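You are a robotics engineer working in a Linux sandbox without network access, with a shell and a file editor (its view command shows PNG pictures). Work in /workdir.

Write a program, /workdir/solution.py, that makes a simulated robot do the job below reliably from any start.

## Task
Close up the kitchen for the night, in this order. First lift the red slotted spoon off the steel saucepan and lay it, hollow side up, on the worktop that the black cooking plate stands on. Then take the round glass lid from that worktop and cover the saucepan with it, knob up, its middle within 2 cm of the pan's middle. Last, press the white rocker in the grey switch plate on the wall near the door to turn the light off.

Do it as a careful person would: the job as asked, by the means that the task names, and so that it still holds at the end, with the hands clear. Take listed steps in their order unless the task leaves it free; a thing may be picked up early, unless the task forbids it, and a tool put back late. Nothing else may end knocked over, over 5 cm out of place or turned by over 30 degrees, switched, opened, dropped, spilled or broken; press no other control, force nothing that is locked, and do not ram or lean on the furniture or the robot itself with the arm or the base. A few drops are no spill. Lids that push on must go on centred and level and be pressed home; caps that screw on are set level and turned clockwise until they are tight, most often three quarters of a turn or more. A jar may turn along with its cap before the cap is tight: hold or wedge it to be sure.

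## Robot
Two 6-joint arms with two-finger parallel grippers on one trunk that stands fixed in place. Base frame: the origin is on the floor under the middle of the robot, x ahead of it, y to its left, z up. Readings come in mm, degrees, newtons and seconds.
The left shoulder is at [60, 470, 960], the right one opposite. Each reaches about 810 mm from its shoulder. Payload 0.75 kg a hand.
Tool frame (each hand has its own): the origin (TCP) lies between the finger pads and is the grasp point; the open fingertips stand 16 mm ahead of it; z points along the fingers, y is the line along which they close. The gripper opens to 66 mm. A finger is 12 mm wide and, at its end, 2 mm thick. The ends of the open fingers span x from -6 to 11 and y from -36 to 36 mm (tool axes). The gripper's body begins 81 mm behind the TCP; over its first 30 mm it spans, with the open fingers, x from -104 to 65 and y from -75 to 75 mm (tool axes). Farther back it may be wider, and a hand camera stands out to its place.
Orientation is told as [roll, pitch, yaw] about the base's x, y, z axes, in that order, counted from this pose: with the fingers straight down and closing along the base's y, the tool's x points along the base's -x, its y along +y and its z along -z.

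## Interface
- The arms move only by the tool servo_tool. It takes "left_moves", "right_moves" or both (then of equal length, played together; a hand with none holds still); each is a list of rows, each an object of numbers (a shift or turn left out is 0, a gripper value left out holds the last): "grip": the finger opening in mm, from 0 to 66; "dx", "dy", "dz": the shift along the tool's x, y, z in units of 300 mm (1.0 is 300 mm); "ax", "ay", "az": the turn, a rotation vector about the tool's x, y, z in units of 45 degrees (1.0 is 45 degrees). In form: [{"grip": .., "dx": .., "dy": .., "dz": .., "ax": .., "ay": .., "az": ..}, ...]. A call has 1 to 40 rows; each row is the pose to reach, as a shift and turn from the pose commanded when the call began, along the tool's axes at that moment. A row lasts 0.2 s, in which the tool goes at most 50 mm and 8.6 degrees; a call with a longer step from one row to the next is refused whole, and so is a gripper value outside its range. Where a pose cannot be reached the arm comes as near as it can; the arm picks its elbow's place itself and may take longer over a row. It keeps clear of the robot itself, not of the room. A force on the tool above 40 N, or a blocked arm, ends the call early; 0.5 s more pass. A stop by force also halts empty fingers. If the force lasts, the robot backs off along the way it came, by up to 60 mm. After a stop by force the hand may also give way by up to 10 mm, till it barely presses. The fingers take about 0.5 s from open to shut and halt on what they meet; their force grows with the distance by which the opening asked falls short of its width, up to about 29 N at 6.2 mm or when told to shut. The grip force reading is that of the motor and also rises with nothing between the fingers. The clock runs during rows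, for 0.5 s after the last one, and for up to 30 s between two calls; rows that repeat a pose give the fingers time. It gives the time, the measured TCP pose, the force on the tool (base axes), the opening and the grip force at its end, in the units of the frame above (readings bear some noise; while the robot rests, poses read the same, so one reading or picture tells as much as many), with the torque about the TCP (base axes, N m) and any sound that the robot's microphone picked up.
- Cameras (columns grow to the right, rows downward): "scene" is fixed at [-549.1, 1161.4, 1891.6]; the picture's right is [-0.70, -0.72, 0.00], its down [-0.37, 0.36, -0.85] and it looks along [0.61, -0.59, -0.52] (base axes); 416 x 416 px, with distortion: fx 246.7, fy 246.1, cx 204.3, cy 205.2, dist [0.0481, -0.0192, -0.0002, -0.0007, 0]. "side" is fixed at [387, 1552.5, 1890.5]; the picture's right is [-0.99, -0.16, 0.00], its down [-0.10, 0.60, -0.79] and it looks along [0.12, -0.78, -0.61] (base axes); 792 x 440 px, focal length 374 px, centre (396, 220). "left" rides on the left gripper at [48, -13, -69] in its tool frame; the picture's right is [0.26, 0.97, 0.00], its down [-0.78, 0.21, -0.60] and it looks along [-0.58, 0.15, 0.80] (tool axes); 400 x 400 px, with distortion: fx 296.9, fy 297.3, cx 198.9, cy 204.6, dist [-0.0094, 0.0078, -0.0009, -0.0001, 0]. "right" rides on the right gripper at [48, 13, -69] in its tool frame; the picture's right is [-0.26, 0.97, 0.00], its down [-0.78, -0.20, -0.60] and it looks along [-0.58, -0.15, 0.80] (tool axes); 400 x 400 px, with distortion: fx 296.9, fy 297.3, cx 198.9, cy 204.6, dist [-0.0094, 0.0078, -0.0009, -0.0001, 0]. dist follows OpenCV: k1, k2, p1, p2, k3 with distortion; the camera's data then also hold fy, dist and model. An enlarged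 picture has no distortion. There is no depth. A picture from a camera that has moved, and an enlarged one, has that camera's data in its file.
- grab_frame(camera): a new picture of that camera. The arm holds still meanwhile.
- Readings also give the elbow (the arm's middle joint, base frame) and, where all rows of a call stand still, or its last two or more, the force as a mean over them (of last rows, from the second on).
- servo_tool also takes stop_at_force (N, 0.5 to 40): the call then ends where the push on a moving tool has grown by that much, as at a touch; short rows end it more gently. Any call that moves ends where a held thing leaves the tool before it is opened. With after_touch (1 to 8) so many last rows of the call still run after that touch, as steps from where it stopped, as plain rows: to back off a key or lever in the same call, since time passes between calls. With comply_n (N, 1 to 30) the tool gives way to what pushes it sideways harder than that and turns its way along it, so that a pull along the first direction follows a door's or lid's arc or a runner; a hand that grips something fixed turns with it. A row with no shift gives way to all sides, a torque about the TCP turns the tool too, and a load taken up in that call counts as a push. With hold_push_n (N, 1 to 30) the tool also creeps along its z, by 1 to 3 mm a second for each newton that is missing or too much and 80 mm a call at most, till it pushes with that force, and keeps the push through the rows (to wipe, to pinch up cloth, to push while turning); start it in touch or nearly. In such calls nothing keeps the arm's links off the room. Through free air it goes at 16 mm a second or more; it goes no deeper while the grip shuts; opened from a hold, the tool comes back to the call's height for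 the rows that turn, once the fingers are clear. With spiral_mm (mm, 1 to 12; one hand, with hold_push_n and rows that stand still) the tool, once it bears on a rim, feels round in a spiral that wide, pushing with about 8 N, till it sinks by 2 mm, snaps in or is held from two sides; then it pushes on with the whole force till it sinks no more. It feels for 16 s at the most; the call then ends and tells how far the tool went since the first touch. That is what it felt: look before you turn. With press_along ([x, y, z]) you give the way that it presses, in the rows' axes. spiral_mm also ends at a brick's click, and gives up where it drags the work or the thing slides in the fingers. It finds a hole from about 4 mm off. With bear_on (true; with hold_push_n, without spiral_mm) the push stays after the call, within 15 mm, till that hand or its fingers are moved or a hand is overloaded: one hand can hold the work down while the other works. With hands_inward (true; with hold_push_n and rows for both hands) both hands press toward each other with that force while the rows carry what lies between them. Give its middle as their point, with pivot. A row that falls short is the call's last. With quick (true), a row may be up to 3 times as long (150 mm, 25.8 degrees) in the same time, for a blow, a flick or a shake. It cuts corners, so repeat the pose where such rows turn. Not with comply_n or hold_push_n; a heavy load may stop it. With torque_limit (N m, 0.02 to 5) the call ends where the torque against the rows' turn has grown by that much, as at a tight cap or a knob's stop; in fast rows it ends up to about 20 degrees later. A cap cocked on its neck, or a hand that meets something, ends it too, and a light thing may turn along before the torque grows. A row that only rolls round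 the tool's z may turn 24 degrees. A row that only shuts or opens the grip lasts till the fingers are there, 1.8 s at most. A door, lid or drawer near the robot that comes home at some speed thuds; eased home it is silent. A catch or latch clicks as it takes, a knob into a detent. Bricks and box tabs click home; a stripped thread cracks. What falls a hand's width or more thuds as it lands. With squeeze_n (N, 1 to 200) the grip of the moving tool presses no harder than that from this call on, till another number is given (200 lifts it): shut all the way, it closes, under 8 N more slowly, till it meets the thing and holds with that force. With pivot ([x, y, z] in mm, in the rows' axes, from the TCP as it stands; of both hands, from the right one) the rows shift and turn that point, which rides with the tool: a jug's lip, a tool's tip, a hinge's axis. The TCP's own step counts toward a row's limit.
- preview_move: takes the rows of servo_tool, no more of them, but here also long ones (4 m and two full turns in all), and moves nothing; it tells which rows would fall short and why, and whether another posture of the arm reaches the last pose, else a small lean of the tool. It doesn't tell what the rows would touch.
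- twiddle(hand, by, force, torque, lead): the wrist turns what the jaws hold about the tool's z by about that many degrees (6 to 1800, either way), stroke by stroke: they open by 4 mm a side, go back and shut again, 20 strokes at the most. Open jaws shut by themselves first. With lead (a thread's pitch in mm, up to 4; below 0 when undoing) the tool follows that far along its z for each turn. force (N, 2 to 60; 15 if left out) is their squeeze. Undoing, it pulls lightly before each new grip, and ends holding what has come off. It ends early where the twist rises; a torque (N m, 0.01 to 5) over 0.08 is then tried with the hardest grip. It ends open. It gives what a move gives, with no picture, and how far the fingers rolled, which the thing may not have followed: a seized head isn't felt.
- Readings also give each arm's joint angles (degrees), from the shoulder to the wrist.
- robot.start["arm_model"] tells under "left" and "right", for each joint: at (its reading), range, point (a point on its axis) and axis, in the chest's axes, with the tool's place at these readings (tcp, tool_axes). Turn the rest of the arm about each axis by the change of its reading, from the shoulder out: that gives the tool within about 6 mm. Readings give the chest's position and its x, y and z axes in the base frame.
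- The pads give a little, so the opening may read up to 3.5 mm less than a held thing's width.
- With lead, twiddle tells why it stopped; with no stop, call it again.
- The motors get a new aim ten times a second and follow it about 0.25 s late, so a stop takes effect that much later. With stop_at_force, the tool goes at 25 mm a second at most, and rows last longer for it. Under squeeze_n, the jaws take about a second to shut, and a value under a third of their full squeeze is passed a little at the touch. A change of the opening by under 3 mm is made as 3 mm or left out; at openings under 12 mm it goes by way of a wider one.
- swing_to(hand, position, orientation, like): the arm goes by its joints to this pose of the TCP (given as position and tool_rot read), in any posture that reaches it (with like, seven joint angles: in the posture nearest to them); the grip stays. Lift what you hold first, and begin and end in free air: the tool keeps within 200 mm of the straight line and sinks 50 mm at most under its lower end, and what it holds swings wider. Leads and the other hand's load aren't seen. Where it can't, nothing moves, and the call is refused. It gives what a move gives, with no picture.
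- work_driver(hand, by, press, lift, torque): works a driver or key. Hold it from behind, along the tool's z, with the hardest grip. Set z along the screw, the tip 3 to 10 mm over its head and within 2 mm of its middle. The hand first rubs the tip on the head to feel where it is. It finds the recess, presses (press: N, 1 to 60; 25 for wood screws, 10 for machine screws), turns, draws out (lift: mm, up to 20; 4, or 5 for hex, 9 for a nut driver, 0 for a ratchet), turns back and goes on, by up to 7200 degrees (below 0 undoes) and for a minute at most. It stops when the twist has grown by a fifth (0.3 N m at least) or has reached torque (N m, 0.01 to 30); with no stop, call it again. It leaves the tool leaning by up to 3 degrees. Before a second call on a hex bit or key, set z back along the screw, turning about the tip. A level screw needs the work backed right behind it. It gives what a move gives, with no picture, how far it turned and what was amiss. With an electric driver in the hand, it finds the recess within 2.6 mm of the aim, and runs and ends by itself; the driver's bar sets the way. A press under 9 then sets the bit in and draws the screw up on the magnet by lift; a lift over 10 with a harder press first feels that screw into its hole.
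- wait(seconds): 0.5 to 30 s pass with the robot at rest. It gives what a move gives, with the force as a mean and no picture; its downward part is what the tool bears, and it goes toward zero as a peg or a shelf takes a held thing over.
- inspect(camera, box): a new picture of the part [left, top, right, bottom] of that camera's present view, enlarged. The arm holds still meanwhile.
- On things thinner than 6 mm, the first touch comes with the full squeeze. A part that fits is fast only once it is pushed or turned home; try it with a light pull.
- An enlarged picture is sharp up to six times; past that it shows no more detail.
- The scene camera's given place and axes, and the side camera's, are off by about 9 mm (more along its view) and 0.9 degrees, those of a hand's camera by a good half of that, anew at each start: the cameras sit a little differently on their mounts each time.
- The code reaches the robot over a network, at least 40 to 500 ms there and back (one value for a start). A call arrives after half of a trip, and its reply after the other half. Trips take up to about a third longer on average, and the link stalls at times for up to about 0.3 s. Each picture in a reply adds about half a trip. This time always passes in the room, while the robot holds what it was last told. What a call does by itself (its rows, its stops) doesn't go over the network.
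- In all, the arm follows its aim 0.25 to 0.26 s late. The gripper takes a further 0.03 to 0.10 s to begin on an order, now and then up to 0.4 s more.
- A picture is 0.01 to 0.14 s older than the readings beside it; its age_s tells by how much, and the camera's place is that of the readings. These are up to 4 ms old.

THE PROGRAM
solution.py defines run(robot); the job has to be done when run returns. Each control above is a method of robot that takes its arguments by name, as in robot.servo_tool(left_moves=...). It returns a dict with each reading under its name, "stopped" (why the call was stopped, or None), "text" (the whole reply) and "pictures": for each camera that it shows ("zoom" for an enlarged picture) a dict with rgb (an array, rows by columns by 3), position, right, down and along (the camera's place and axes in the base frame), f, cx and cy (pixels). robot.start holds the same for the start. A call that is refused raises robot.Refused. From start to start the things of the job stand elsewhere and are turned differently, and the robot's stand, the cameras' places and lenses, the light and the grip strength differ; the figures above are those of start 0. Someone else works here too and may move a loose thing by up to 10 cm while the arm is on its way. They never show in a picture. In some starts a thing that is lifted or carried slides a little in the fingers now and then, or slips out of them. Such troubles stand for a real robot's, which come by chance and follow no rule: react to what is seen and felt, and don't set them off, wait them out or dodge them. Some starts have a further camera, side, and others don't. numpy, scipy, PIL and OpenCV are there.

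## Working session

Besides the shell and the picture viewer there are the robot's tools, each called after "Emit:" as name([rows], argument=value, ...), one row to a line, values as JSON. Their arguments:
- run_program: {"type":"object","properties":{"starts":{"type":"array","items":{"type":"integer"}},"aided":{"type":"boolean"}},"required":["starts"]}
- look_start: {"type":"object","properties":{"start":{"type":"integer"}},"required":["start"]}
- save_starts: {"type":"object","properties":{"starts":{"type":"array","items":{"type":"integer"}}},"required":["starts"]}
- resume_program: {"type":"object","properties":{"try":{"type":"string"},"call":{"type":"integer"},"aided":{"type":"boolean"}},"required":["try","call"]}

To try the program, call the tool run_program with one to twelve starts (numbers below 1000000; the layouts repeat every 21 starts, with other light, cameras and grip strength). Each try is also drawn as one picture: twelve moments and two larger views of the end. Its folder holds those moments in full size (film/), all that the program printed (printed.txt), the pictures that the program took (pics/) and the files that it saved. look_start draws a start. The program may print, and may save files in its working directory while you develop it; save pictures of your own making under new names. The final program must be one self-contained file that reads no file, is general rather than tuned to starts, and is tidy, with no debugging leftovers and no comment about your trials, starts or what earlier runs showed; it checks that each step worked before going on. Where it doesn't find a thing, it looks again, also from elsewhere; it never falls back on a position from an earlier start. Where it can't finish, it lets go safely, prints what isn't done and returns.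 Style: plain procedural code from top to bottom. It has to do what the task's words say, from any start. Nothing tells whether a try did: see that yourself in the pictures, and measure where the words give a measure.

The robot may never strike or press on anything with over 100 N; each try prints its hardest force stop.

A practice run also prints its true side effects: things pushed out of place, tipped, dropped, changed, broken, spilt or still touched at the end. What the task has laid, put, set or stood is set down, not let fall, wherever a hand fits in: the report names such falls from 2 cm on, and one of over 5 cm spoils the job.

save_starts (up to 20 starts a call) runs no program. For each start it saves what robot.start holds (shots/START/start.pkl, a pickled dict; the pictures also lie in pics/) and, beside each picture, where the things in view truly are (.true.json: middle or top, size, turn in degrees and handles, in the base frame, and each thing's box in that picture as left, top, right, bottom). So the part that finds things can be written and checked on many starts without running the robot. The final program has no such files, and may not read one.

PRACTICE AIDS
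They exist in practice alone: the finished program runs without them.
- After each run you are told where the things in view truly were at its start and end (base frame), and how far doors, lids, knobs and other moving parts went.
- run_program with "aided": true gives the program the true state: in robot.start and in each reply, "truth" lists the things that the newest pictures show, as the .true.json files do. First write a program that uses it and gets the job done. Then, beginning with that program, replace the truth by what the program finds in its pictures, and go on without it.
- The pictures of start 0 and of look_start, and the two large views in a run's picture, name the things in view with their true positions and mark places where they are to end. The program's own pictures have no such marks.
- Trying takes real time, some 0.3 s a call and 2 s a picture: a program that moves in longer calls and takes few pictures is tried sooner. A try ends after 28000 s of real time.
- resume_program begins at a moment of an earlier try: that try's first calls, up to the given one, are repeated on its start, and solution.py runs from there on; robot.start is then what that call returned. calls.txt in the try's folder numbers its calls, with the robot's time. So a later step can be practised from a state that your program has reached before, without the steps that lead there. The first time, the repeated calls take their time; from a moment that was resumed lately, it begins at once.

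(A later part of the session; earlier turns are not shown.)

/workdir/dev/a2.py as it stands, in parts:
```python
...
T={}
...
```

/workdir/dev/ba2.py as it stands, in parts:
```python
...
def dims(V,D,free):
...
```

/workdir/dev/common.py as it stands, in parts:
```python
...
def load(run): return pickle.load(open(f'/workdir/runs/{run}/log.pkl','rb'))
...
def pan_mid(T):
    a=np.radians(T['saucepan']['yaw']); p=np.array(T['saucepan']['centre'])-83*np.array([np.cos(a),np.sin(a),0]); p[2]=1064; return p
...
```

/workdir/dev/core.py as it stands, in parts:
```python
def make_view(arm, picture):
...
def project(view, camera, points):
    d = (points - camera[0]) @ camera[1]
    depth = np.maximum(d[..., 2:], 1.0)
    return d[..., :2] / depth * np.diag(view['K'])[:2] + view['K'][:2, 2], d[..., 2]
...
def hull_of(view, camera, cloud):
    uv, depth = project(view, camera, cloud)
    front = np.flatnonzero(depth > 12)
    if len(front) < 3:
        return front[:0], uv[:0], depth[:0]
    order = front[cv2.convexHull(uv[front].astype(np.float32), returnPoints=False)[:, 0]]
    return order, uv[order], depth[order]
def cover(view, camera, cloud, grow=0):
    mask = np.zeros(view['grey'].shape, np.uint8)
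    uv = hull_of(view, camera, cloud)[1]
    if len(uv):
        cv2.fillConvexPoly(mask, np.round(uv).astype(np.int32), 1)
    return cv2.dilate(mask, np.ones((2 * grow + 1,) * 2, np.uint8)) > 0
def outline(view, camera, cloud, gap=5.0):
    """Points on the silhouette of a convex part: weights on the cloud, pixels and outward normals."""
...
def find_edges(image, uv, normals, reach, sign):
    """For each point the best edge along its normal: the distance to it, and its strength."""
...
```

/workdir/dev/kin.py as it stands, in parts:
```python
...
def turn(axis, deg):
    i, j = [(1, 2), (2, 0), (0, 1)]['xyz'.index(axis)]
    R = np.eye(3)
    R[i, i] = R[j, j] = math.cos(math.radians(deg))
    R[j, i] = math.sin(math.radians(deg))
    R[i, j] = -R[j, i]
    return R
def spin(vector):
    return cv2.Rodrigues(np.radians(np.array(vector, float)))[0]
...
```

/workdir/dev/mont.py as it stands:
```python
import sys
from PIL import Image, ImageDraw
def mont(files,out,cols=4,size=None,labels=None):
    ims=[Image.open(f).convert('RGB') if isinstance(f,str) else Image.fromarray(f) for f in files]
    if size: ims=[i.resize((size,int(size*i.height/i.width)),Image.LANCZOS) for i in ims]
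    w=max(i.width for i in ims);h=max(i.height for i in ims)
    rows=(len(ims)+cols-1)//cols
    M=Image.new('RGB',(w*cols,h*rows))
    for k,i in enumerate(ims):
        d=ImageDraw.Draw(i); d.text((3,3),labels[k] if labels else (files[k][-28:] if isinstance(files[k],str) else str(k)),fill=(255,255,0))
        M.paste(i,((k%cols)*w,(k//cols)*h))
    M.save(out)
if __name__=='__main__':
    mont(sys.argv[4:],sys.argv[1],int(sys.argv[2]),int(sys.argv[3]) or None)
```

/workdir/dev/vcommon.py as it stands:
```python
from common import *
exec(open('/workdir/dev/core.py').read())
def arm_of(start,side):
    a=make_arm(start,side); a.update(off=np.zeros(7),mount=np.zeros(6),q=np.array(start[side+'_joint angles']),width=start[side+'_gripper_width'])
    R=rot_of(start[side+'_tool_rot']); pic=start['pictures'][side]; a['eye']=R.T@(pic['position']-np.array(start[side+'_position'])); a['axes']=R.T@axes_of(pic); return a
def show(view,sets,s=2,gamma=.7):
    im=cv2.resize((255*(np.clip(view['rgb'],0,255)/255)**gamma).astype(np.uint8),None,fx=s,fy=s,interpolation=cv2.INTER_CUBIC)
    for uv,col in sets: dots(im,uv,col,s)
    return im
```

View /workdir/start0/pics/000_side.png

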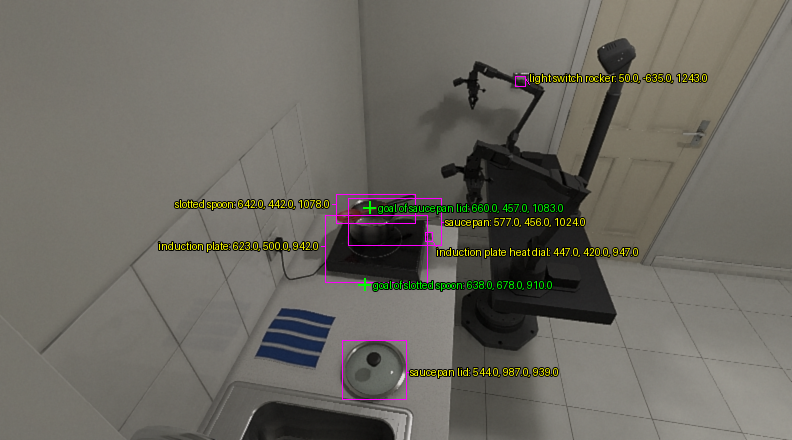

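```bash
cd /workdir; cat dev/ba2.py | head -80; cat dev/e2.py; python3 - <<'E'
import sys; sys.path.insert(0,'dev')
from common import *
L=load('004_start0'); print([l['tag'] for l in L]); print(L[0].keys())
for t in L[0]['truth']: print(t)
L=load('008_start17'); print([l['tag'] for l in L])
ims=[l['pictures']['left']['rgb'] for l in L if l['tag']=='over']
L=load('008_start2')
ims+=[l['pictures']['left']['rgb'] for l in L if l['tag']=='over']
mont(ims,'/tmp/m.png',4)
E
```

```text
from ba import *
import errfit
def cost(v,D):
    match(v,v['T'],D,2); r=resid(v,prims(v['T'],D),v['x']); return np.exp(-.5*(r/.6)**2).sum()
def dims(V,D,free):
    A=np.eye(len(free))*1e-2; b=np.zeros(len(free))
    for v in V:
        match(v,v['T'],D,3); r0=resid(v,prims(v['T'],D),v['x']); w=1/np.sqrt(1+(r0/1.)**2)
        Jd=np.stack([(resid(v,prims(v['T'],{**D,k:D[k]+.1}),v['x'])-r0)/.1 for k in free],1)*w[:,None]
        PP=prims(v['T'],D); Jx=np.stack([(resid(v,PP,v['x']+e*.01)-r0)/.01 for e in np.eye(6)],1)*w[:,None]
        Pr=np.diag(1/np.array([1.5,1.5,1.5,.3,.3,.3])**2); Hi=np.linalg.inv(Jx.T@Jx+Pr); K=Jd.T@Jx@Hi
        A+=Jd.T@Jd-K@Jx.T@Jd; b+=Jd.T@(r0*w)-K@(Jx.T@(r0*w)+Pr@(v['x']-v['x0']))
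    for k,x in zip(free,-np.linalg.solve(A,b)): D[k]+=x
def refine0(v,D,ranges):
    T=v['T'];PP=prims(T,D)
    for rng in ranges:
        match(v,T,D,rng)
        s=least_squares(lambda x:np.r_[rob(resid(v,PP,x),.3*rng),(x-v['x0'])/[3,3,3,.7,.7,.7]],v['x'],method='lm'); v['x']=s.x
        J=s.jac[:-6]; v['J']=np.vstack([J,np.diag(1/np.array([10,10,10,3,3,3.]))])
D=dict(D0); D.update(bot_r=78,bot_z=979); runs=sys.argv[1:]; G={}
old=pickle.load(open('dev/ba.pkl','rb'))
for run in runs:
    V=[v for v in views(run) if v['r']['tag']=='pic']; O=[v for v in old if v['run']==run and v['r']['tag']=='pic']
    for k,v in enumerate(V):
        if O: v['x']=O[k]['x']; v['J']=O[k]['J']
        else: v['x']=coarse(v,v['T'],D); refine(v,v['T'],D)
    arm=make_arm(load(run)[0],'left'); errfit.annotate(V,arm); G[run]=(V,arm)
sig=np.array(errfit.BASE+[1e-4,.3,.5,3,3,10]+[1e-4]*12)
for it in range(4):
    for run,(V,arm) in G.items():
        th,sd,c,n=errfit.fit(V,arm,sig); print(run,round(c),th[:18],flush=True)
        for v in V:
            v['x0']=errfit.model(v,arm,th); v['x']=v['x0'].copy(); refine0(v,D,(4,3,2))
    AV=sum([g[0] for g in G.values()],[])
    for k in range(3): dims(AV,D,[k for k in D if k not in('pan_z','lid_r','ring_z')])
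    print({k:round(float(x),1) for k,x in D.items()},flush=True)
pickle.dump(D,open('dev/dims.pkl','wb'))
pickle.dump([{k:v[k] for k in('c','R','x','x0','J','run','pic','r','T')} for v in AV],open('dev/ba.pkl','wb'))
for v in AV[:36]: r=resid(v,prims(v['T'],D),v['x']); print(v['x']-v['x0'],len(r),np.median(abs(r)).round(2))
mont([draw(v,D) for v in AV[:40:2]][:20],'/tmp/a.png',5,330)
def take(arm,r):
    arm['q']=np.array(r[arm['side']+'_joint angles'])
    s=ik(arm,np.array(r[arm['side']+'_position']),rot_of(r[arm['side']+'_tool_rot']),-5)
    if s:
        q=min(s,key=lambda x:abs(x-arm['q']).max())
        if abs(q-arm['q']).max()<.15: arm['q']=(q+arm['q'])/2
def sw(robot,arm,q):
    r=keep('swing',swing(robot,arm,q),want=q); arm['cmd']=q.copy(); take(arm,r); return r
LAG=np.array([[.2,2.,0,.8,.4,.4,.3],[-.2,.15,0,-.1,-.4,-.3,-.3]])
def rows_for(arm,cmds,grip=None):
    p0,R0,_,_=fk(arm,arm['cmd']); rows=[]
    for c in cmds:
        p,R,_,_=fk(arm,c); d=R0.T@(p-p0)/300; a=Rotation.from_matrix(R0.T@R).as_rotvec(degrees=True)/45
        row=dict(zip(('dx','dy','dz','ax','ay','az'),map(float,np.r_[d,a])))
        if grip is not None: row['grip']=grip
        rows.append(row)
    return rows
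def go(robot,arm,g,step=15,tag='go',**kw):
    q=arm['q']; p0,R0,_,_=fk(arm,q); p1,R1,_,_=fk(arm,g)
    n=int(max(1,np.ceil(np.linalg.norm(p1-p0)/step),np.ceil(np.degrees(Rotation.from_matrix(R0.T@R1).magnitude())/3.5)))
    lag=np.where(g-q>.08,LAG[1],np.where(g-q<-.08,LAG[0],g-arm['cmd']))
    cmds=[q+(g-q)*(k+1)/n-lag for k in range(n)]
    before=q.copy(); c0=arm['cmd'].copy()
    r=robot.servo_tool(**{arm['side']+'_moves':rows_for(arm,cmds)},**kw); arm['cmd']=cmds[-1]; take(arm,r)
    keep(tag,r,want=g,cmd=arm['cmd'].copy(),q=arm['q'].copy(),before=before,cmd0=c0); return r
def near(arm,p,R):
    return min(ik(arm,np.array(p,float),R,1),key=lambda x:abs(x-arm['q']).max()+abs(x[4])*3)
def zoom(robot,arm,P,half):
    pic=robot.grab_frame(camera=arm['side'])['pictures'][arm['side']]; u,v=project(pic,P); h=half*pic['f']/((np.array(P)-pic['position'])@pic['along'])
    keep('zoom',robot.inspect(camera=arm['side'],box=[int(max(0,u-h)),int(max(0,v-h)),int(min(400,u+h)),int(min(400,v+h))]),q=arm['q'].copy())
def run(robot):
    s=robot.start; keep('start',s); T=truth(s); L=make_arm(s,'left'); take(L,s)
    a=np.radians(T['saucepan']['yaw']); pan=np.array(T['saucepan']['centre'])-83*np.array([np.cos(a),np.sin(a),0]); pan[2]=1064
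    lid=np.array(T['saucepan lid']['handles'][0]); sp=np.array(T['slotted spoon']['centre'])
    az=np.degrees(np.arctan2(lid[1]-470,lid[0]-60)); u=np.array([np.cos(np.radians(az)),np.sin(np.radians(az)),0])
    sw(robot,L,near(L,[400,470,1220],tool_frame(0,30,0)))
    sw(robot,L,near(L,lid-u*150+[0,0,250],tool_frame(az,30,0)))
    sw(robot,L,near(L,lid-u*170+[0,0,80],tool_frame(az,-5,0)))
    for g in (66,50,35,20,8,66):
        keep('grip',robot.servo_tool(left_moves=[{'grip':g}]*3)); keep('fingers',robot.grab_frame(camera='left'),width=LOG[-1]['left_gripper_width'])
        keep('fingerzoom',robot.inspect(camera='left',box=[40,60,360,380]),width=LOG[-2]['left_gripper_width'])
    sw(robot,L,near(L,lid-u*90+[0,0,5],tool_frame(az,50,0))); zoom(robot,L,lid-[0,0,25],100); zoom(robot,L,lid-[0,0,10],30)
    keep('zoom',zoom_at(robot,'side',lid-u*130+[0,0,50],200))
    rng=np.random.default_rng(0)
    for base,A in ((lid+[0,0,100],az),(pan+[-30,0,110],0)):
        sw(robot,L,near(L,np.array([60,470,1230])+450*np.array([np.cos(np.radians(A)),np.sin(np.radians(A)),0]),tool_frame(A,45,0)))
        sw(robot,L,near(L,base,tool_frame(A,50,0)))
        for k in range(12):
            p=base+rng.uniform(-1,1,3)*[20,30,35]*(1 if k%3 else .3); g=near(L,p,tool_frame(A,50,0)); out=[]
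            for it in range(3):
                go(robot,L,g); out.append(np.round(fk(L,L['q'])[0]-p,1))
            print(out,np.round(L['q']-g,2))
    zoom(robot,L,sp,170)
    sw(robot,L,near(L,[450,600,1230],tool_frame(20,30,0)))
    y=np.radians(T['slotted spoon']['yaw']); d=np.array([np.cos(y),np.sin(y),0]); n=np.array([-d[1],d[0],0])
    yaw=T['slotted spoon']['yaw']-90
    R=tool_frame(yaw+10,52,0)
    try:
        sw(robot,L,near(L,sp+n*170-d*60+[0,0,130],R))
        sw(robot,L,near(L,sp+n*170-d*60+[0,0,45],R)); zoom(robot,L,sp-d*80,90); zoom(robot,L,sp+d*80,90); zoom(robot,L,pan-[0,0,10],100)
    except Exception as e: print('no side view',e)
    dump()
['start', 'move', 'wait', 'pic', 'move', 'wait', 'pic', 'move', 'wait', 'pic', 'move', 'wait', 'pic', 'move', 'wait', 'pic', 'move', 'wait', 'pic', 'move', 'wait', 'pic', 'move', 'wait', 'pic', 'move', 'wait', 'pic', 'move', 'wait', 'pic', 'move', 'wait', 'pic', 'move', 'wait', 'pic', 'move', 'wait', 'pic', 'move', 'wait', 'pic', 'move', 'wait', 'pic', 'move', 'wait', 'pic', 'move', 'wait', 'pic', 'move', 'wait', 'pic', 'move', 'wait', 'pic', 'move', 'wait', 'pic', 'move', 'wait', 'pic', 'move', 'wait', 'pic', 'move', 'wait', 'pic', 'move', 'wait', 'pic', 'move', 'wait', 'pic', 'move', 'wait', 'pic', 'move', 'wait', 'pic', 'move', 'wait', 'pic', 'move', 'wait', 'pic', 'move', 'wait', 'pic', 'move', 'wait', 'pic', 'move', 'wait', 'pic', 'move', 'wait', 'pic', 'move', 'wait', 'pic', 'move', 'wait', 'pic', 'move', 'wait', 'pic', 'zoom', 'zoom', 'zoom', 'zoom', 'zoom', 'zoom']
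dict_keys(['stopped', 'time', 'left_position', 'left_tool_rot', 'left_ft_force', 'left_ft_torque', 'left_gripper_width', 'left_finger_force', 'left_joint angles', 'left_elbow', 'right_position', 'right_tool_rot', 'right_ft_force', 'right_ft_torque', 'right_gripper_width', 'right_finger_force', 'right_joint angles', 'right_elbow', 'chest position', 'chest axes', 'truth', 'pictures', 'arm_model', 'tag', 'text'])
{'name': 'slotted spoon', 'centre': [642.0, 442.0, 1078.0], 'size': [324.0, 66.0, 23.0], 'yaw': 40.0, 'tilt': 1, 'foot_top_z': [1064.0, 1092.0], 'handles': [[563.0, 375.0, 1073.0]]}
{'name': 'right sink unit worktop', 'top': [638.0, 678.0, 910.0], 'size': [747.0, 596.0], 'yaw': -90.0}
{'name': 'saucepan lid', 'centre': [544.0, 987.0, 939.0], 'size': [180.0, 180.0, 58.0], 'yaw': 55.0, 'tilt': 0, 'foot_top_z': [910.0, 968.0], 'handles': [[544.0, 987.0, 962.0]]}
{'name': 'saucepan', 'centre': [577.0, 456.0, 1024.0], 'size': [344.0, 178.0, 97.0], 'yaw': -180.0, 'tilt': 0, 'foot_top_z': [975.0, 1072.0], 'handles': [[468.0, 456.0, 1060.0]]}
{'name': 'light switch rocker', 'centre': [50.0, -635.0, 1243.0], 'handles': [[50.0, -635.0, 1223.0]], 'moves': 'turns', 'axis': [-1.0, 0.0, 0.0], 'pivot': [50.0, -636.0, 1243.0], 'now': 7.0, 'shut_open': [-7.0, 7.0]}
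{'name': 'induction plate heat dial', 'centre': [447.0, 420.0, 947.0], 'handles': [[448.0, 420.0, 947.0]], 'moves': 'turns', 'axis': [-0.98, 0.0, 0.22], 'pivot': [457.0, 420.0, 944.0], 'now': 210.0, 'shut_open': [210.0, 0.0]}
{'name': 'induction plate', 'centre': [623.0, 500.0, 942.0], 'size': [290.0, 340.0, 65.0], 'yaw': -90.0, 'tilt': 0, 'foot_top_z': [910.0, 975.0]}
['start', 'swing', 'over', 'swing', 'over', 'swing', 'over', 'swing', 'over']
```

View /tmp/m.png

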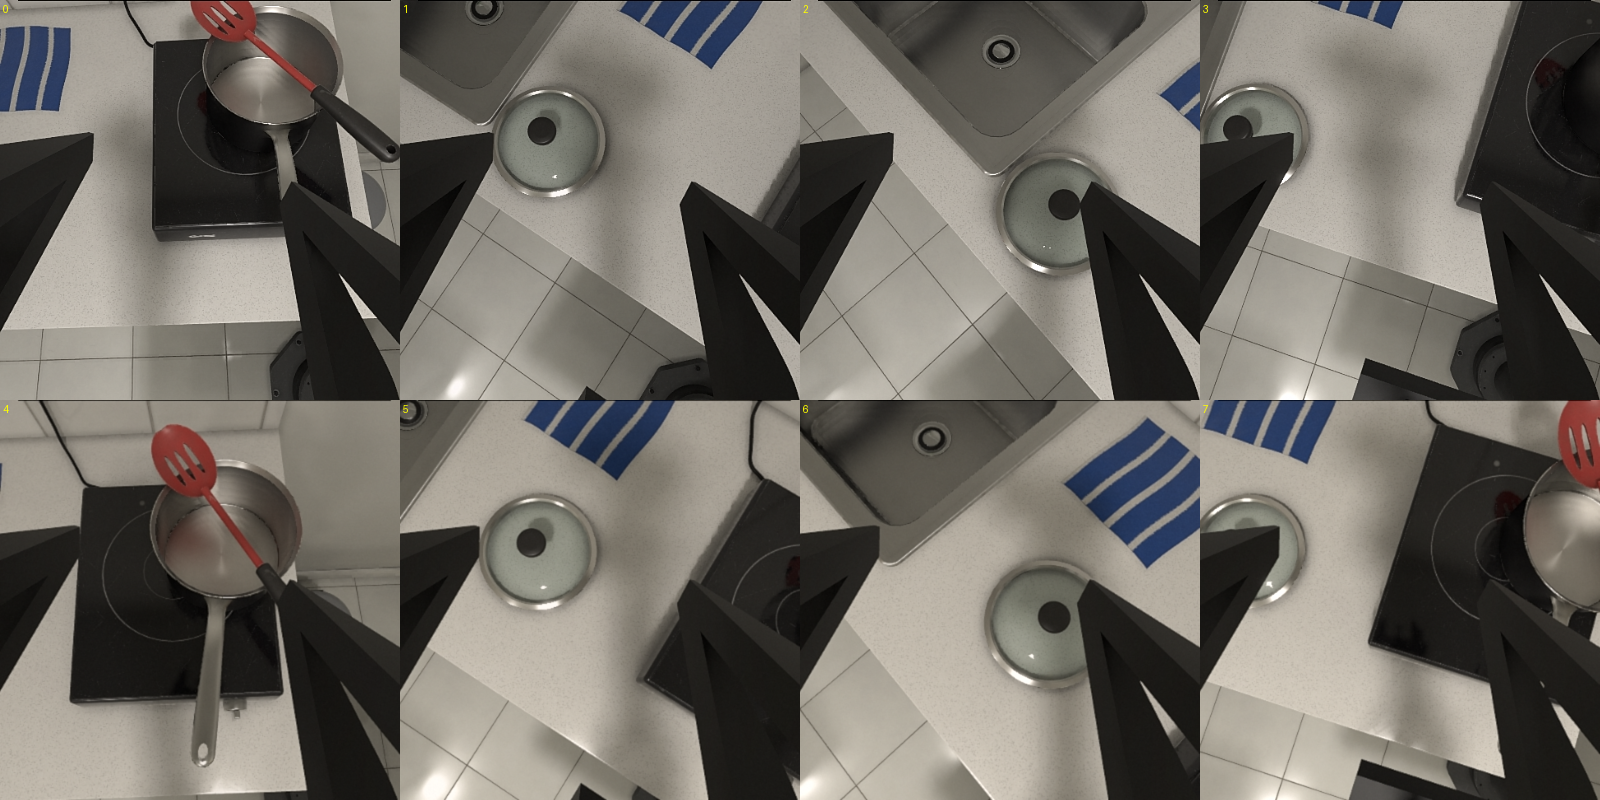

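```bash
cd /workdir; python3 - <<'E'
import sys; sys.path.insert(0,'dev')
from common import *
np.set_printoptions(precision=0)
for s in range(21):
    fs=glob.glob(f'shots/{s}/pics/*.true.json'); T={}
    for f in fs:
        j=json.load(open(f)); j=j if isinstance(j,list) else j.get('things',j)
        for t in j: T[t['name']]=t
    st=pickle.load(open(f'shots/{s}/start.pkl','rb'))
    g=lambda n:T.get(n,{})
    print(s,'side' in st['pictures'],'plate',g('induction plate').get('centre'),'pan',pan_mid(T)[:2],g('saucepan').get('yaw'),'spoon',g('slotted spoon').get('centre'),g('slotted spoon').get('yaw'),'lid',g('saucepan lid').get('centre'),'sw',g('light switch rocker').get('centre'))
E
python3 - <<'E'
import sys; sys.path.insert(0,'/workdir/dev')
from common import *
ims=[]
for s in (0,6,7,9,12,16,18,20):
    st=pickle.load(open(f'/workdir/shots/{s}/start.pkl','rb')); ims.append(st['pictures']['scene']['rgb'])
mont(ims,'/tmp/m.png',4)
E
```

```text
0 True plate [623.0, 500.0, 942.0] pan [660. 456.] -180.0 spoon [642.0, 442.0, 1078.0] 40.0 lid [544.0, 987.0, 939.0] sw [50.0, -635.0, 1243.0]
1 True plate [573.0, 500.0, 942.0] pan [663. 532.] -138.0 spoon [660.0, 509.0, 1078.0] 82.0 lid [489.0, 989.0, 939.0] sw [0.0, -635.0, 1243.0]
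2 True plate [573.0, 500.0, 942.0] pan [612. 430.] 171.0 spoon [592.0, 418.0, 1078.0] 31.0 lid [489.0, 870.0, 939.0] sw [0.0, -635.0, 1243.0]
3 True plate [623.0, 450.0, 942.0] pan [661. 489.] -172.0 spoon [646.0, 471.0, 1078.0] 48.0 lid [552.0, 905.0, 939.0] sw [50.0, -685.0, 1243.0]
4 True plate [573.0, 500.0, 942.0] pan [512. 465.] -15.0 spoon [533.0, 475.0, 1078.0] -155.0 lid [485.0, 988.0, 939.0] sw [0.0, -635.0, 1243.0]
5 True plate [573.0, 400.0, 942.0] pan [619. 366.] -175.0 spoon [602.0, 350.0, 1078.0] 45.0 lid [421.0, 812.0, 939.0] sw [0.0, -735.0, 1243.0]
6 True plate [573.0, 500.0, 942.0] pan [551. 429.] 110.0 spoon [531.0, 441.0, 1078.0] -30.0 lid [492.0, 965.0, 939.0] sw [0.0, -635.0, 1243.0]
7 True plate [573.0, 500.0, 942.0] pan [531. 550.] -69.0 spoon [551.0, 539.0, 1078.0] 151.0 lid [512.0, 773.0, 939.0] sw [0.0, -635.0, 1243.0]
8 True plate [673.0, 500.0, 942.0] pan [670. 555.] -71.0 spoon [690.0, 544.0, 1078.0] 149.0 lid [565.0, 934.0, 939.0] sw [100.0, -635.0, 1243.0]
9 True plate [573.0, 400.0, 942.0] pan [588. 349.] 135.0 spoon [565.0, 352.0, 1078.0] -5.0 lid [452.0, 838.0, 939.0] sw [0.0, -735.0, 1243.0]
10 True plate [573.0, 450.0, 942.0] pan [588. 378.] 135.0 spoon [565.0, 380.0, 1078.0] -5.0 lid [389.0, 942.0, 939.0] sw [0.0, -685.0, 1243.0]
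11 True plate [573.0, 400.0, 942.0] pan [625. 437.] -171.0 spoon [609.0, 419.0, 1078.0] 49.0 lid [392.0, 730.0, 939.0] sw [0.0, -735.0, 1243.0]
12 True plate [573.0, 400.0, 942.0] pan [624. 400.] -152.0 spoon [616.0, 378.0, 1078.0] 68.0 lid [528.0, 798.0, 939.0] sw [0.0, -735.0, 1243.0]
13 True plate [573.0, 500.0, 942.0] pan [615. 456.] -165.0 spoon [602.0, 438.0, 1078.0] 55.0 lid [481.0, 874.0, 939.0] sw [0.0, -635.0, 1243.0]
14 True plate [573.0, 400.0, 942.0] pan [609. 445.] -145.0 spoon [603.0, 422.0, 1078.0] 75.0 lid [531.0, 857.0, 939.0] sw [0.0, -735.0, 1243.0]
15 True plate [573.0, 500.0, 942.0] pan [611. 511.] -151.0 spoon [603.0, 489.0, 1078.0] 69.0 lid [394.0, 937.0, 939.0] sw [0.0, -635.0, 1243.0]
16 True plate [623.0, 450.0, 942.0] pan [667. 404.] 150.0 spoon [644.0, 401.0, 1078.0] 10.0 lid [494.0, 841.0, 939.0] sw [50.0, -685.0, 1243.0]
17 True plate [673.0, 400.0, 942.0] pan [706. 374.] -178.0 spoon [688.0, 358.0, 1078.0] 42.0 lid [508.0, 883.0, 939.0] sw [100.0, -735.0, 1243.0]
18 True plate [573.0, 500.0, 942.0] pan [520. 431.] 72.0 spoon [511.0, 453.0, 1078.0] -68.0 lid [474.0, 806.0, 939.0] sw [0.0, -635.0, 1243.0]
19 True plate [573.0, 500.0, 942.0] pan [611. 538.] -128.0 spoon [612.0, 516.0, 1078.0] 93.0 lid [466.0, 843.0, 939.0] sw [0.0, -635.0, 1243.0]
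20 True plate [573.0, 500.0, 942.0] pan [534. 549.] -86.0 spoon [550.0, 532.0, 1078.0] 134.0 lid [431.0, 863.0, 939.0] sw [0.0, -635.0, 1243.0]
```

View /tmp/m.png

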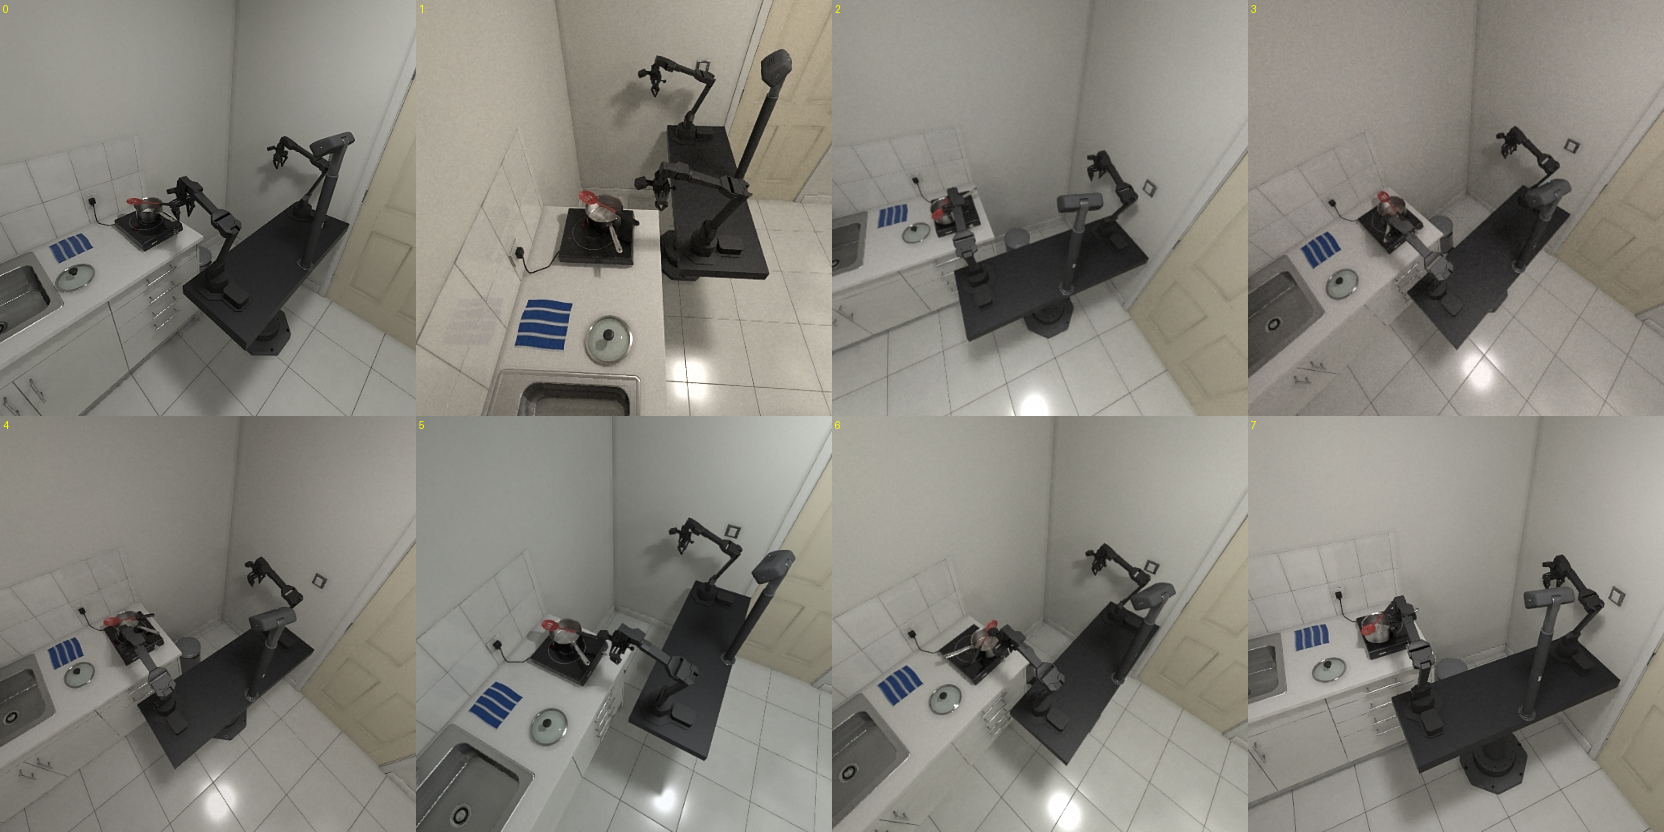

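```bash
cd /workdir; head -40 dev/ba.py; cat dev/errfit.py | head -50; python3 - <<'E'
import sys; sys.path.insert(0,'dev')
from common import *
print(pickle.load(open('dev/dims.pkl','rb')))
L=load('005_start2'); z=[l['pictures']['zoom']['rgb'] for l in L if l['tag']=='zoom']
print(len(z)); mont(z,'/tmp/m.png',4,400)
E
```

```text
from common import *
from scipy.ndimage import map_coordinates, gaussian_filter
from scipy.optimize import least_squares
D0=dict(lip_r=82.,lip_z=1059.,bot_r=76.,bot_z=980.,ring_r=100.,ring2_r=42.,ring_x=20.,lid_z=920.,lidin_r=78.,lidin_z=925.,knob_r=21.,knob_z=962.,pan_r=89.,pan_z=1064.,lid_r=90.,front=298.,end=373.5,ring_z=975.)
try: D0.update(pickle.load(open('/workdir/dev/dims.pkl','rb')))
except Exception: pass
def line(a,b,n): return np.linspace(a,b,n)
def prims(T,D):
    pan=pan_mid(T); lid=np.array(T['saucepan lid']['centre']); pl=np.array(T['induction plate']['centre']); top=np.array(T['right sink unit worktop']['top'])
    return [('pan','step',circ([*pan[:2],D['pan_z']],D['pan_r'],120)),('lip','step',circ([*pan[:2],D['lip_z']],D['lip_r'],120)),
      ('bot','dark',circ([*pan[:2],D['bot_z']],D['bot_r'],90)),('ring','bright',circ([pl[0]+D['ring_x'],pl[1],D['ring_z']],D['ring_r'],120)),
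      ('ring2','bright',circ([pl[0]+D['ring_x'],pl[1],D['ring_z']],D['ring2_r'],40)),
      ('lid','step',circ([*lid[:2],D['lid_z']],D['lid_r'],120)),('lidin','step',circ([*lid[:2],D['lidin_z']],D['lidin_r'],120)),
      ('knob','step',circ([*lid[:2],D['knob_z']],D['knob_r'],40)),
      ('front','step',line([top[0]-D['front'],top[1]-360,910],[top[0]-D['front'],top[1]+700,910],120)),
      ('end','step',line([top[0]-290,top[1]-D['end'],910],[top[0]+290,top[1]-D['end'],910],60))]
def visible(name,P,c,T,D):
    pan=pan_mid(T); ok=np.ones(len(P),bool)
    def at(z): return c+(P-c)*((z-c[2])/(P[:,2]-c[2]))[:,None]
    rad=lambda Q,m=pan:np.hypot(*(Q[:,:2]-m[:2]).T)
    if name=='bot': ok=rad(at(1060))<78
    elif name=='lip': ok=rad(at(1064))<86.5
    elif name in('ring','ring2','front','end','lid','lidin','knob'):
        for z in (976,1000,1020,1040,1064): ok&=rad(at(z))>92
        if name in('front','end','lid','lidin','knob'):
            pl=np.array(T['induction plate']['centre'])
            for z in(915,945,975):
                Q=at(z); ok&=~((abs(Q[:,0]-pl[0])<178)&(abs(Q[:,1]-pl[1])<152))
        if name=='knob':
            lid=np.array(T['saucepan lid']['centre']); v=c-[*lid[:2],962]; h=np.hypot(*v[:2])
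            if h/v[2]>0.35: ok&=np.abs((P[:,:2]-lid[:2])@v[:2]/h)<9
    return ok
def prep(pic,hand):
    rgb=pic['rgb'].astype(np.float32); g=np.sqrt(rgb.mean(2)+8)
    red=(rgb[...,0]-rgb[...,1])/(rgb[...,0]+rgb[...,1]+20)>0.2
    bad=red.astype(np.uint8)
    if hand is not None: bad|=hand
    bad=cv2.dilate(bad,np.ones((7,7),np.uint8)); bad[:3]=1;bad[-3:]=1;bad[:,:3]=1;bad[:,-3:]=1
    return dict(gx=gaussian_filter(g,.8,order=(0,1)),gy=gaussian_filter(g,.8,order=(1,0)),lap=-(gaussian_filter(g,1,order=(0,2))+gaussian_filter(g,1,order=(2,0))),bad=bad)
def samp(a,uv): return map_coordinates(a,[uv[...,1],uv[...,0]],order=1,mode='constant')
from common import *
from scipy.optimize import least_squares
def torques(arm,q):
    p,R,e,w=fk(arm,q); S=arm['shoulder']; s=arm['sign']; A=turn('z',s*q[0]); F=A@turn('y',q[1]+q[3]+arm['bend'])
    y=A[:,1]; ax4=s*F[:,0]; ax5=(F@turn('x',s*q[4]))[:,1]; ax6=s*R[:,2]; g=np.array([0,0,-9.81e-3])
    m=[(.8,S+(e-S)*.7),(.75,(e+w)/2),(.85,w+R[:,2]*85-R[:,0]*12)]
    tq=lambda ax,o,k:sum(mm*np.cross(c-o,g)@ax for mm,c in m[k:])
    return np.array([0,tq(y,S,0),0,tq(y,e,1),tq(ax4,w,2),tq(ax5,w,2),tq(ax6,w,2)])
IDX=[0,1,3,4,5,6]
def model(v,arm,th):
    q=np.array(v['r']['q'],float); p0,R0,_,_=fk(arm,q); t=v['tq']; d=np.zeros(7)
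    d[IDX]=th[:6]+th[12:18]*t[IDX]+th[18:24]*np.tanh(t[IDX]/np.array([1,.2,.1,.03,.03,.01]))+th[24:30]*v['dir'][IDX]
    p,R,_,_=fk(arm,q+d); cl=R0.T@(v['c']-p0); Rl=R0.T@v['R']
    c=p+R@(cl+th[6:9]); Rc=R@Rotation.from_rotvec(th[9:12],degrees=True).as_matrix()@Rl
    return np.r_[c-v['c'],Rotation.from_matrix(Rc@v['R'].T).as_rotvec(degrees=True)]
def annotate(V,arm):
    for v in V:
        v['tq']=torques(arm,v['r']['q'])
    log=load(V[0]['run']); prev=np.array(log[0]['left_joint angles'])
    for v in V:
        v['dir']=np.tanh((v['r']['q']-prev)/1.); prev=v['r']['q']
def fit(V,arm,sig,floor=(1.,.25)):
    Ls=[]
    for v in V:
        Hm=v['J'].T@v['J']-np.diag(1/np.array([10,10,10,3,3,3.])**2)*.99
        C=np.linalg.inv(Hm)*4+np.diag([floor[0]**2]*3+[floor[1]**2]*3); Ls.append(np.linalg.cholesky(np.linalg.inv(C)).T)
    def f(th):
        out=[]
        for v,L in zip(V,Ls):
            r=L@(model(v,arm,th)-v['x']); n=r@r; out.append(r*np.sqrt(8*np.log1p(n/8)/n))
        return np.r_[np.concatenate(out),th/sig]
    s=least_squares(f,np.zeros(30),x_scale=sig,method='lm'); return s.x,np.sqrt(np.diag(np.linalg.inv(s.jac.T@s.jac))),s.cost,[np.linalg.norm(L@(model(v,arm,s.x)-v['x'])) for v,L in zip(V,Ls)]
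BASE=[1,1,1,3,3,3]+[5]*3+[.5]*3
if __name__=='__main__':
  A=pickle.load(open('/workdir/dev/ba.pkl','rb'))
  for run in sorted({v['run'] for v in A}):
    V=[v for v in A if v['run']==run and v['r']['tag']=='pic']; arm=make_arm(load(run)[0],'left'); annotate(V,arm)
    for name,sig in (('off',BASE+[1e-4]*18),('off+flex',BASE+[1e-4,.3,.5,3,3,10]+[1e-4]*12),('all',BASE+[1e-4,.3,.5,3,3,10]+[1e-4,.5,.5,1,1,1]+[1]*6)):
        th,sd,cost,n=fit(V,arm,np.array(sig,float)); print(run,name,'cost',round(cost,1),'median',np.median(n).round(2))
        print(th.reshape(5,6)); 
    print(sd.reshape(5,6)); print(np.round(n,1))
{'lip_r': np.float64(83.53517594767702), 'lip_z': np.float64(1058.1267618068146), 'bot_r': np.float64(81.7219152221144), 'bot_z': np.float64(980.117659845008), 'ring_r': np.float64(101.89757040018739), 'ring2_r': np.float64(43.1067698898266), 'ring_x': np.float64(19.13654442037852), 'lid_z': np.float64(918.7371883401307), 'lidin_r': np.float64(79.29582254623668), 'lidin_z': np.float64(918.5082368311022), 'knob_r': np.float64(20.081293619372644), 'knob_z': np.float64(962.0564783941059), 'pan_r': np.float64(88.40193329800556), 'pan_z': 1064.0, 'lid_r': 90.0, 'front': np.float64(299.9819294818052), 'end': np.float64(376.16163973402803), 'ring_z': 975.0}
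7
```

View /tmp/m.png

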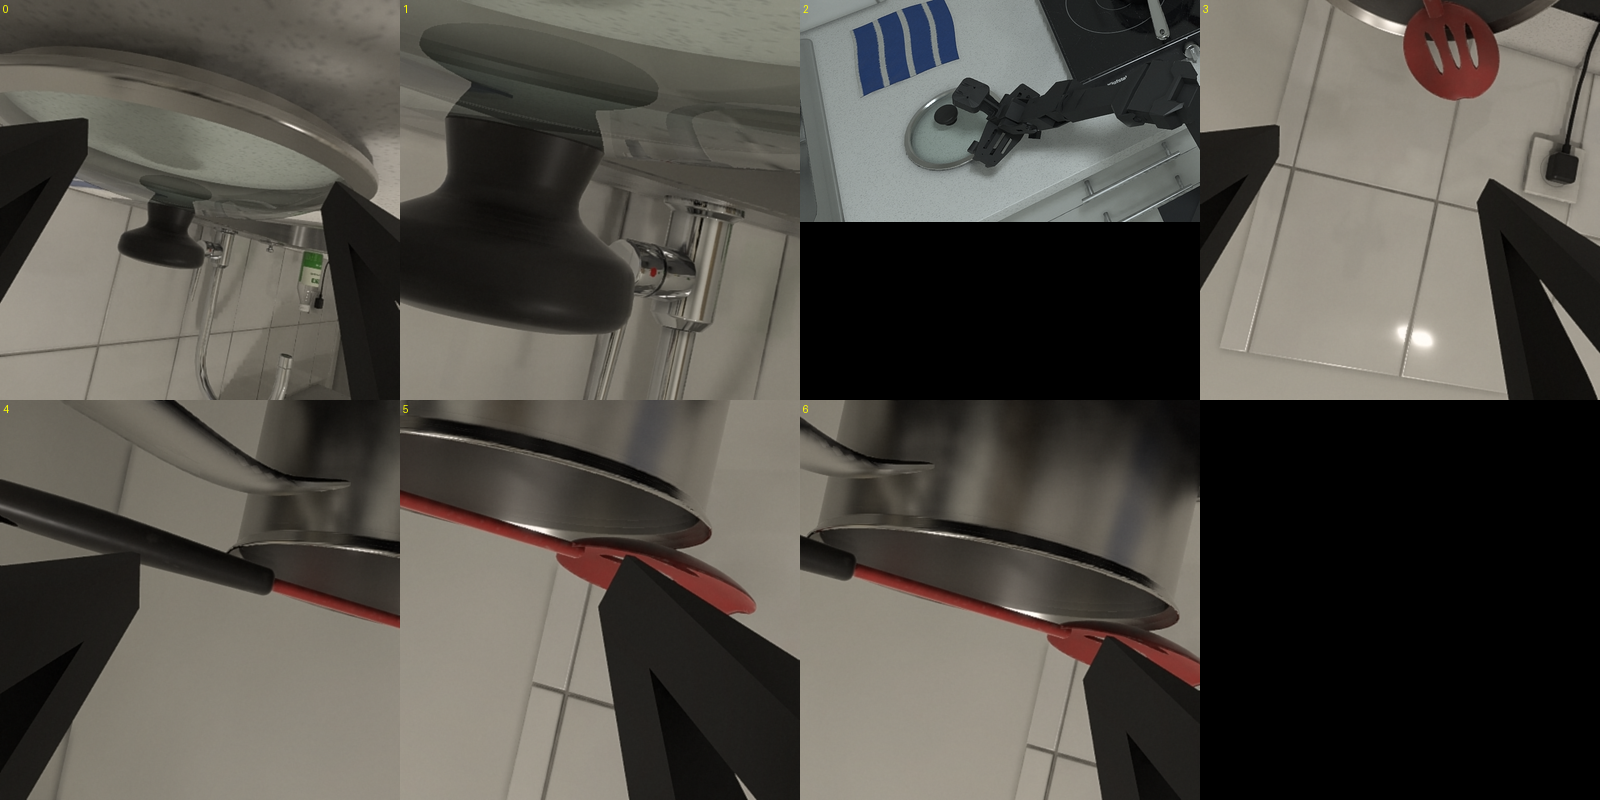

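```bash
cd /workdir/dev; cat > shapefit.py <<'E'
from vcommon import *
import itertools
def ring(radius,z,stretch=1.,x=0.,n=48,slope=0):
    a=np.linspace(0,2*np.pi,n,endpoint=False); u=stretch*radius*np.cos(a)
    return np.c_[x+u,radius*np.sin(a),z+slope*u]
def hoop(x,b,c,z,n=12):
    a=np.linspace(0,2*np.pi,n,endpoint=False); return np.c_[np.full(n,x),b*np.cos(a),z+c*np.sin(a)]
def block(xs,ys,zs): return np.array(list(itertools.product(xs,ys,zs)),float)
def outline_w(view,camera,cloud,gap=5.):
    order,uv,depth=hull_of(view,camera,cloud)
    if len(order)<3: return None
    side=np.roll(uv,-1,0)-uv; length=np.linalg.norm(side,axis=1)+1e-9; ends=np.cumsum(length); at=np.arange(gap/2,ends[-1],gap)
    k=np.searchsorted(ends,at); nxt=(k+1)%len(order); t=(at-ends[k]+length[k])/length[k]; px=uv[k]+side[k]*t[:,None]
    t=t*depth[k]/(t*depth[k]+(1-t)*depth[nxt]); n=side[k][:,::-1]*[1,-1]/length[k][:,None]
    ok=((px>4)&(px<395)).all(1); return order[k][ok],order[nxt][ok],t[ok],px[ok],n[ok]
def finger(w,sg):
    return np.array([[s*x,sg*(w/2+.38+y),z] for s in(1,-1) for x,y,z in((4.95,0,16.7),(4.95,1.8,16.7),(26,3,-55),(21,33,-55))])
A=[v for v in pickle.load(open('ba.pkl','rb')) if v['r']['tag']=='pic']; V=[]; arms={}
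MOUNT={'004_start0':[1.2,-4.1,-5.3],'004_start2':[-1.3,4.6,2.6],'004_start23':[-1.3,4.6,2.6],'004_start44':[-1.3,4.6,2.6]}
for v in A:
    if v['run'] not in arms: arms[v['run']]=arm_of(load(v['run'])[0],'left'); arms[v['run']]['mount'][:3]=MOUNT[v['run']]
    a=arms[v['run']]; a['q']=v['r']['q']; w=make_view(a,v['pic']); w['cam']=(v['c']+v['x'][:3],spin(v['x'][3:])@v['R']); w['T']=v['T']; w['run']=v['run']
    hc=(a['eye']+a['mount'][:3],a['axes']); w['hide']=cover(w,hc,finger(66,1),4)|cover(w,hc,finger(66,-1),4); V.append(w)
def fit(V,P,sig,shape,place,reaches=(5,4,3,2,2,2)):
    keys=list(P); P0=np.array([P[k] for k in keys],float); x=P0.copy(); sg=np.array([sig.get(k,3.) for k in keys])
    for reach in reaches:
        O=[]; parts=shape(dict(zip(keys,x)))
        for v in V:
            p,R=place(v); cam=(R.T@(v['cam'][0]-p),R.T@v['cam'][1])
            for i,(C,ch,sign) in enumerate(parts):
                o=outline_w(v,cam,C)
                if o is None or not len(o[0]): continue
                a,b,t,px,n=o; d,g=find_edges(v[ch],px,n,reach,sign); k=(g>.03)&~v['hide'][px[:,1].astype(int),px[:,0].astype(int)]
                if k.sum(): O.append((v,cam,i,a[k],b[k],t[k,None],n[k],(px+n*d[:,None])[k]))
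        def res(x,split=False):
            parts=shape(dict(zip(keys,x))); r=[((project(v,cam,parts[i][0][a]*(1-t)+parts[i][0][b]*t)[0]-e)*n).sum(1) for v,cam,i,a,b,t,n,e in O]
            if split: return [np.median(abs(np.concatenate([rr for rr,o in zip(r,O) if o[2]==i]))).round(2) for i in range(len(parts))]
            r=np.concatenate(r); s=reach/4; return np.r_[np.sign(r)*s*np.sqrt(np.log1p((r/s)**2))/4,(x-P0)/sg]
        x=least_squares(res,x,method='lm',max_nfev=6*len(x)).x
    print({k:round(float(a),2) for k,a in zip(keys,x)},res(x,True)); return shape(dict(zip(keys,x)))
def draw(V,parts,place,half,out):
    ims=[]
    for v in V:
        p,R=place(v); cam=(R.T@(v['cam'][0]-p),R.T@v['cam'][1]); uv,d=project(v,cam,np.zeros(3))
        if (uv<60).any() or (uv>340).any() or d<0: continue
        im=show(v,[(outline(v,cam,C,4)[1],(0,255,0)) for C,_,_ in parts],4); h=int(half*297/d*4); u,w=(uv*4).astype(int)
        ims.append(cv2.resize(cv2.getRectSubPix(im,(2*h,2*h),(float(u),float(w))),(500,500),interpolation=cv2.INTER_AREA))
    mont(ims[::max(1,len(ims)//6)][:6],out,3)
if __name__=='__main__':
    def sp(v): t=v['T']['slotted spoon']; return np.r_[t['centre'][:2],1073.],turn('z',t['yaw'])
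    def shape(P):
        return [(np.r_[ring(P['b'],P['bz'],P['a']/P['b'],P['bx'],32,P['sl']),ring(P['b']*.6,P['bz']-P['dp'],P['a']/P['b'],P['bx'],16,P['sl'])],'red',-1),
         (np.r_[hoop(-44,P['w0'],P['t'],P['z0']),hoop(58,P['w1'],P['t'],P['z1'])],'red',-1),
         (np.r_[hoop(P['h0'],P['hw0'],P['ht0'],P['hz0']),hoop(-150,P['hw1'],P['ht1'],P['hz0']),hoop(-110,P['hw2'],P['ht2'],(P['hz0']+P['hz1'])/2),hoop(P['h1'],P['hw3'],P['ht3'],P['hz1'])],'grey',0)]
    P=dict(b=33,a=50,bx=112,bz=8,sl=.15,dp=8,w0=4.5,w1=4.5,t=2.75,z0=0,z1=0,h0=-162,h1=-46,hw0=5,hw1=10,hw2=11,hw3=8,ht0=3,ht1=7,ht2=7,ht3=6,hz0=0,hz1=0)
    draw(V,fit(V,P,dict(sl=.1,bx=5,bz=5),shape,sp),sp,180,'/tmp/m.png')
E
time python3 shapefit.py
```

```text
{'b': 33.81, 'a': 46.71, 'bx': 111.17, 'bz': 8.31, 'sl': 0.17, 'dp': 8.04, 'w0': 5.33, 'w1': 3.66, 't': 3.86, 'z0': -0.34, 'z1': 2.47, 'h0': -161.12, 'h1': -43.91, 'hw0': 3.93, 'hw1': 13.0, 'hw2': 13.22, 'hw3': 7.71, 'ht0': 2.22, 'ht1': 6.38, 'ht2': 7.29, 'ht3': 6.58, 'hz0': -2.96, 'hz1': -1.35} [np.float64(0.72), np.float64(0.49), np.float64(0.6)]
real	0m27.511s
user	0m28.041s
sys	0m0.870s
```

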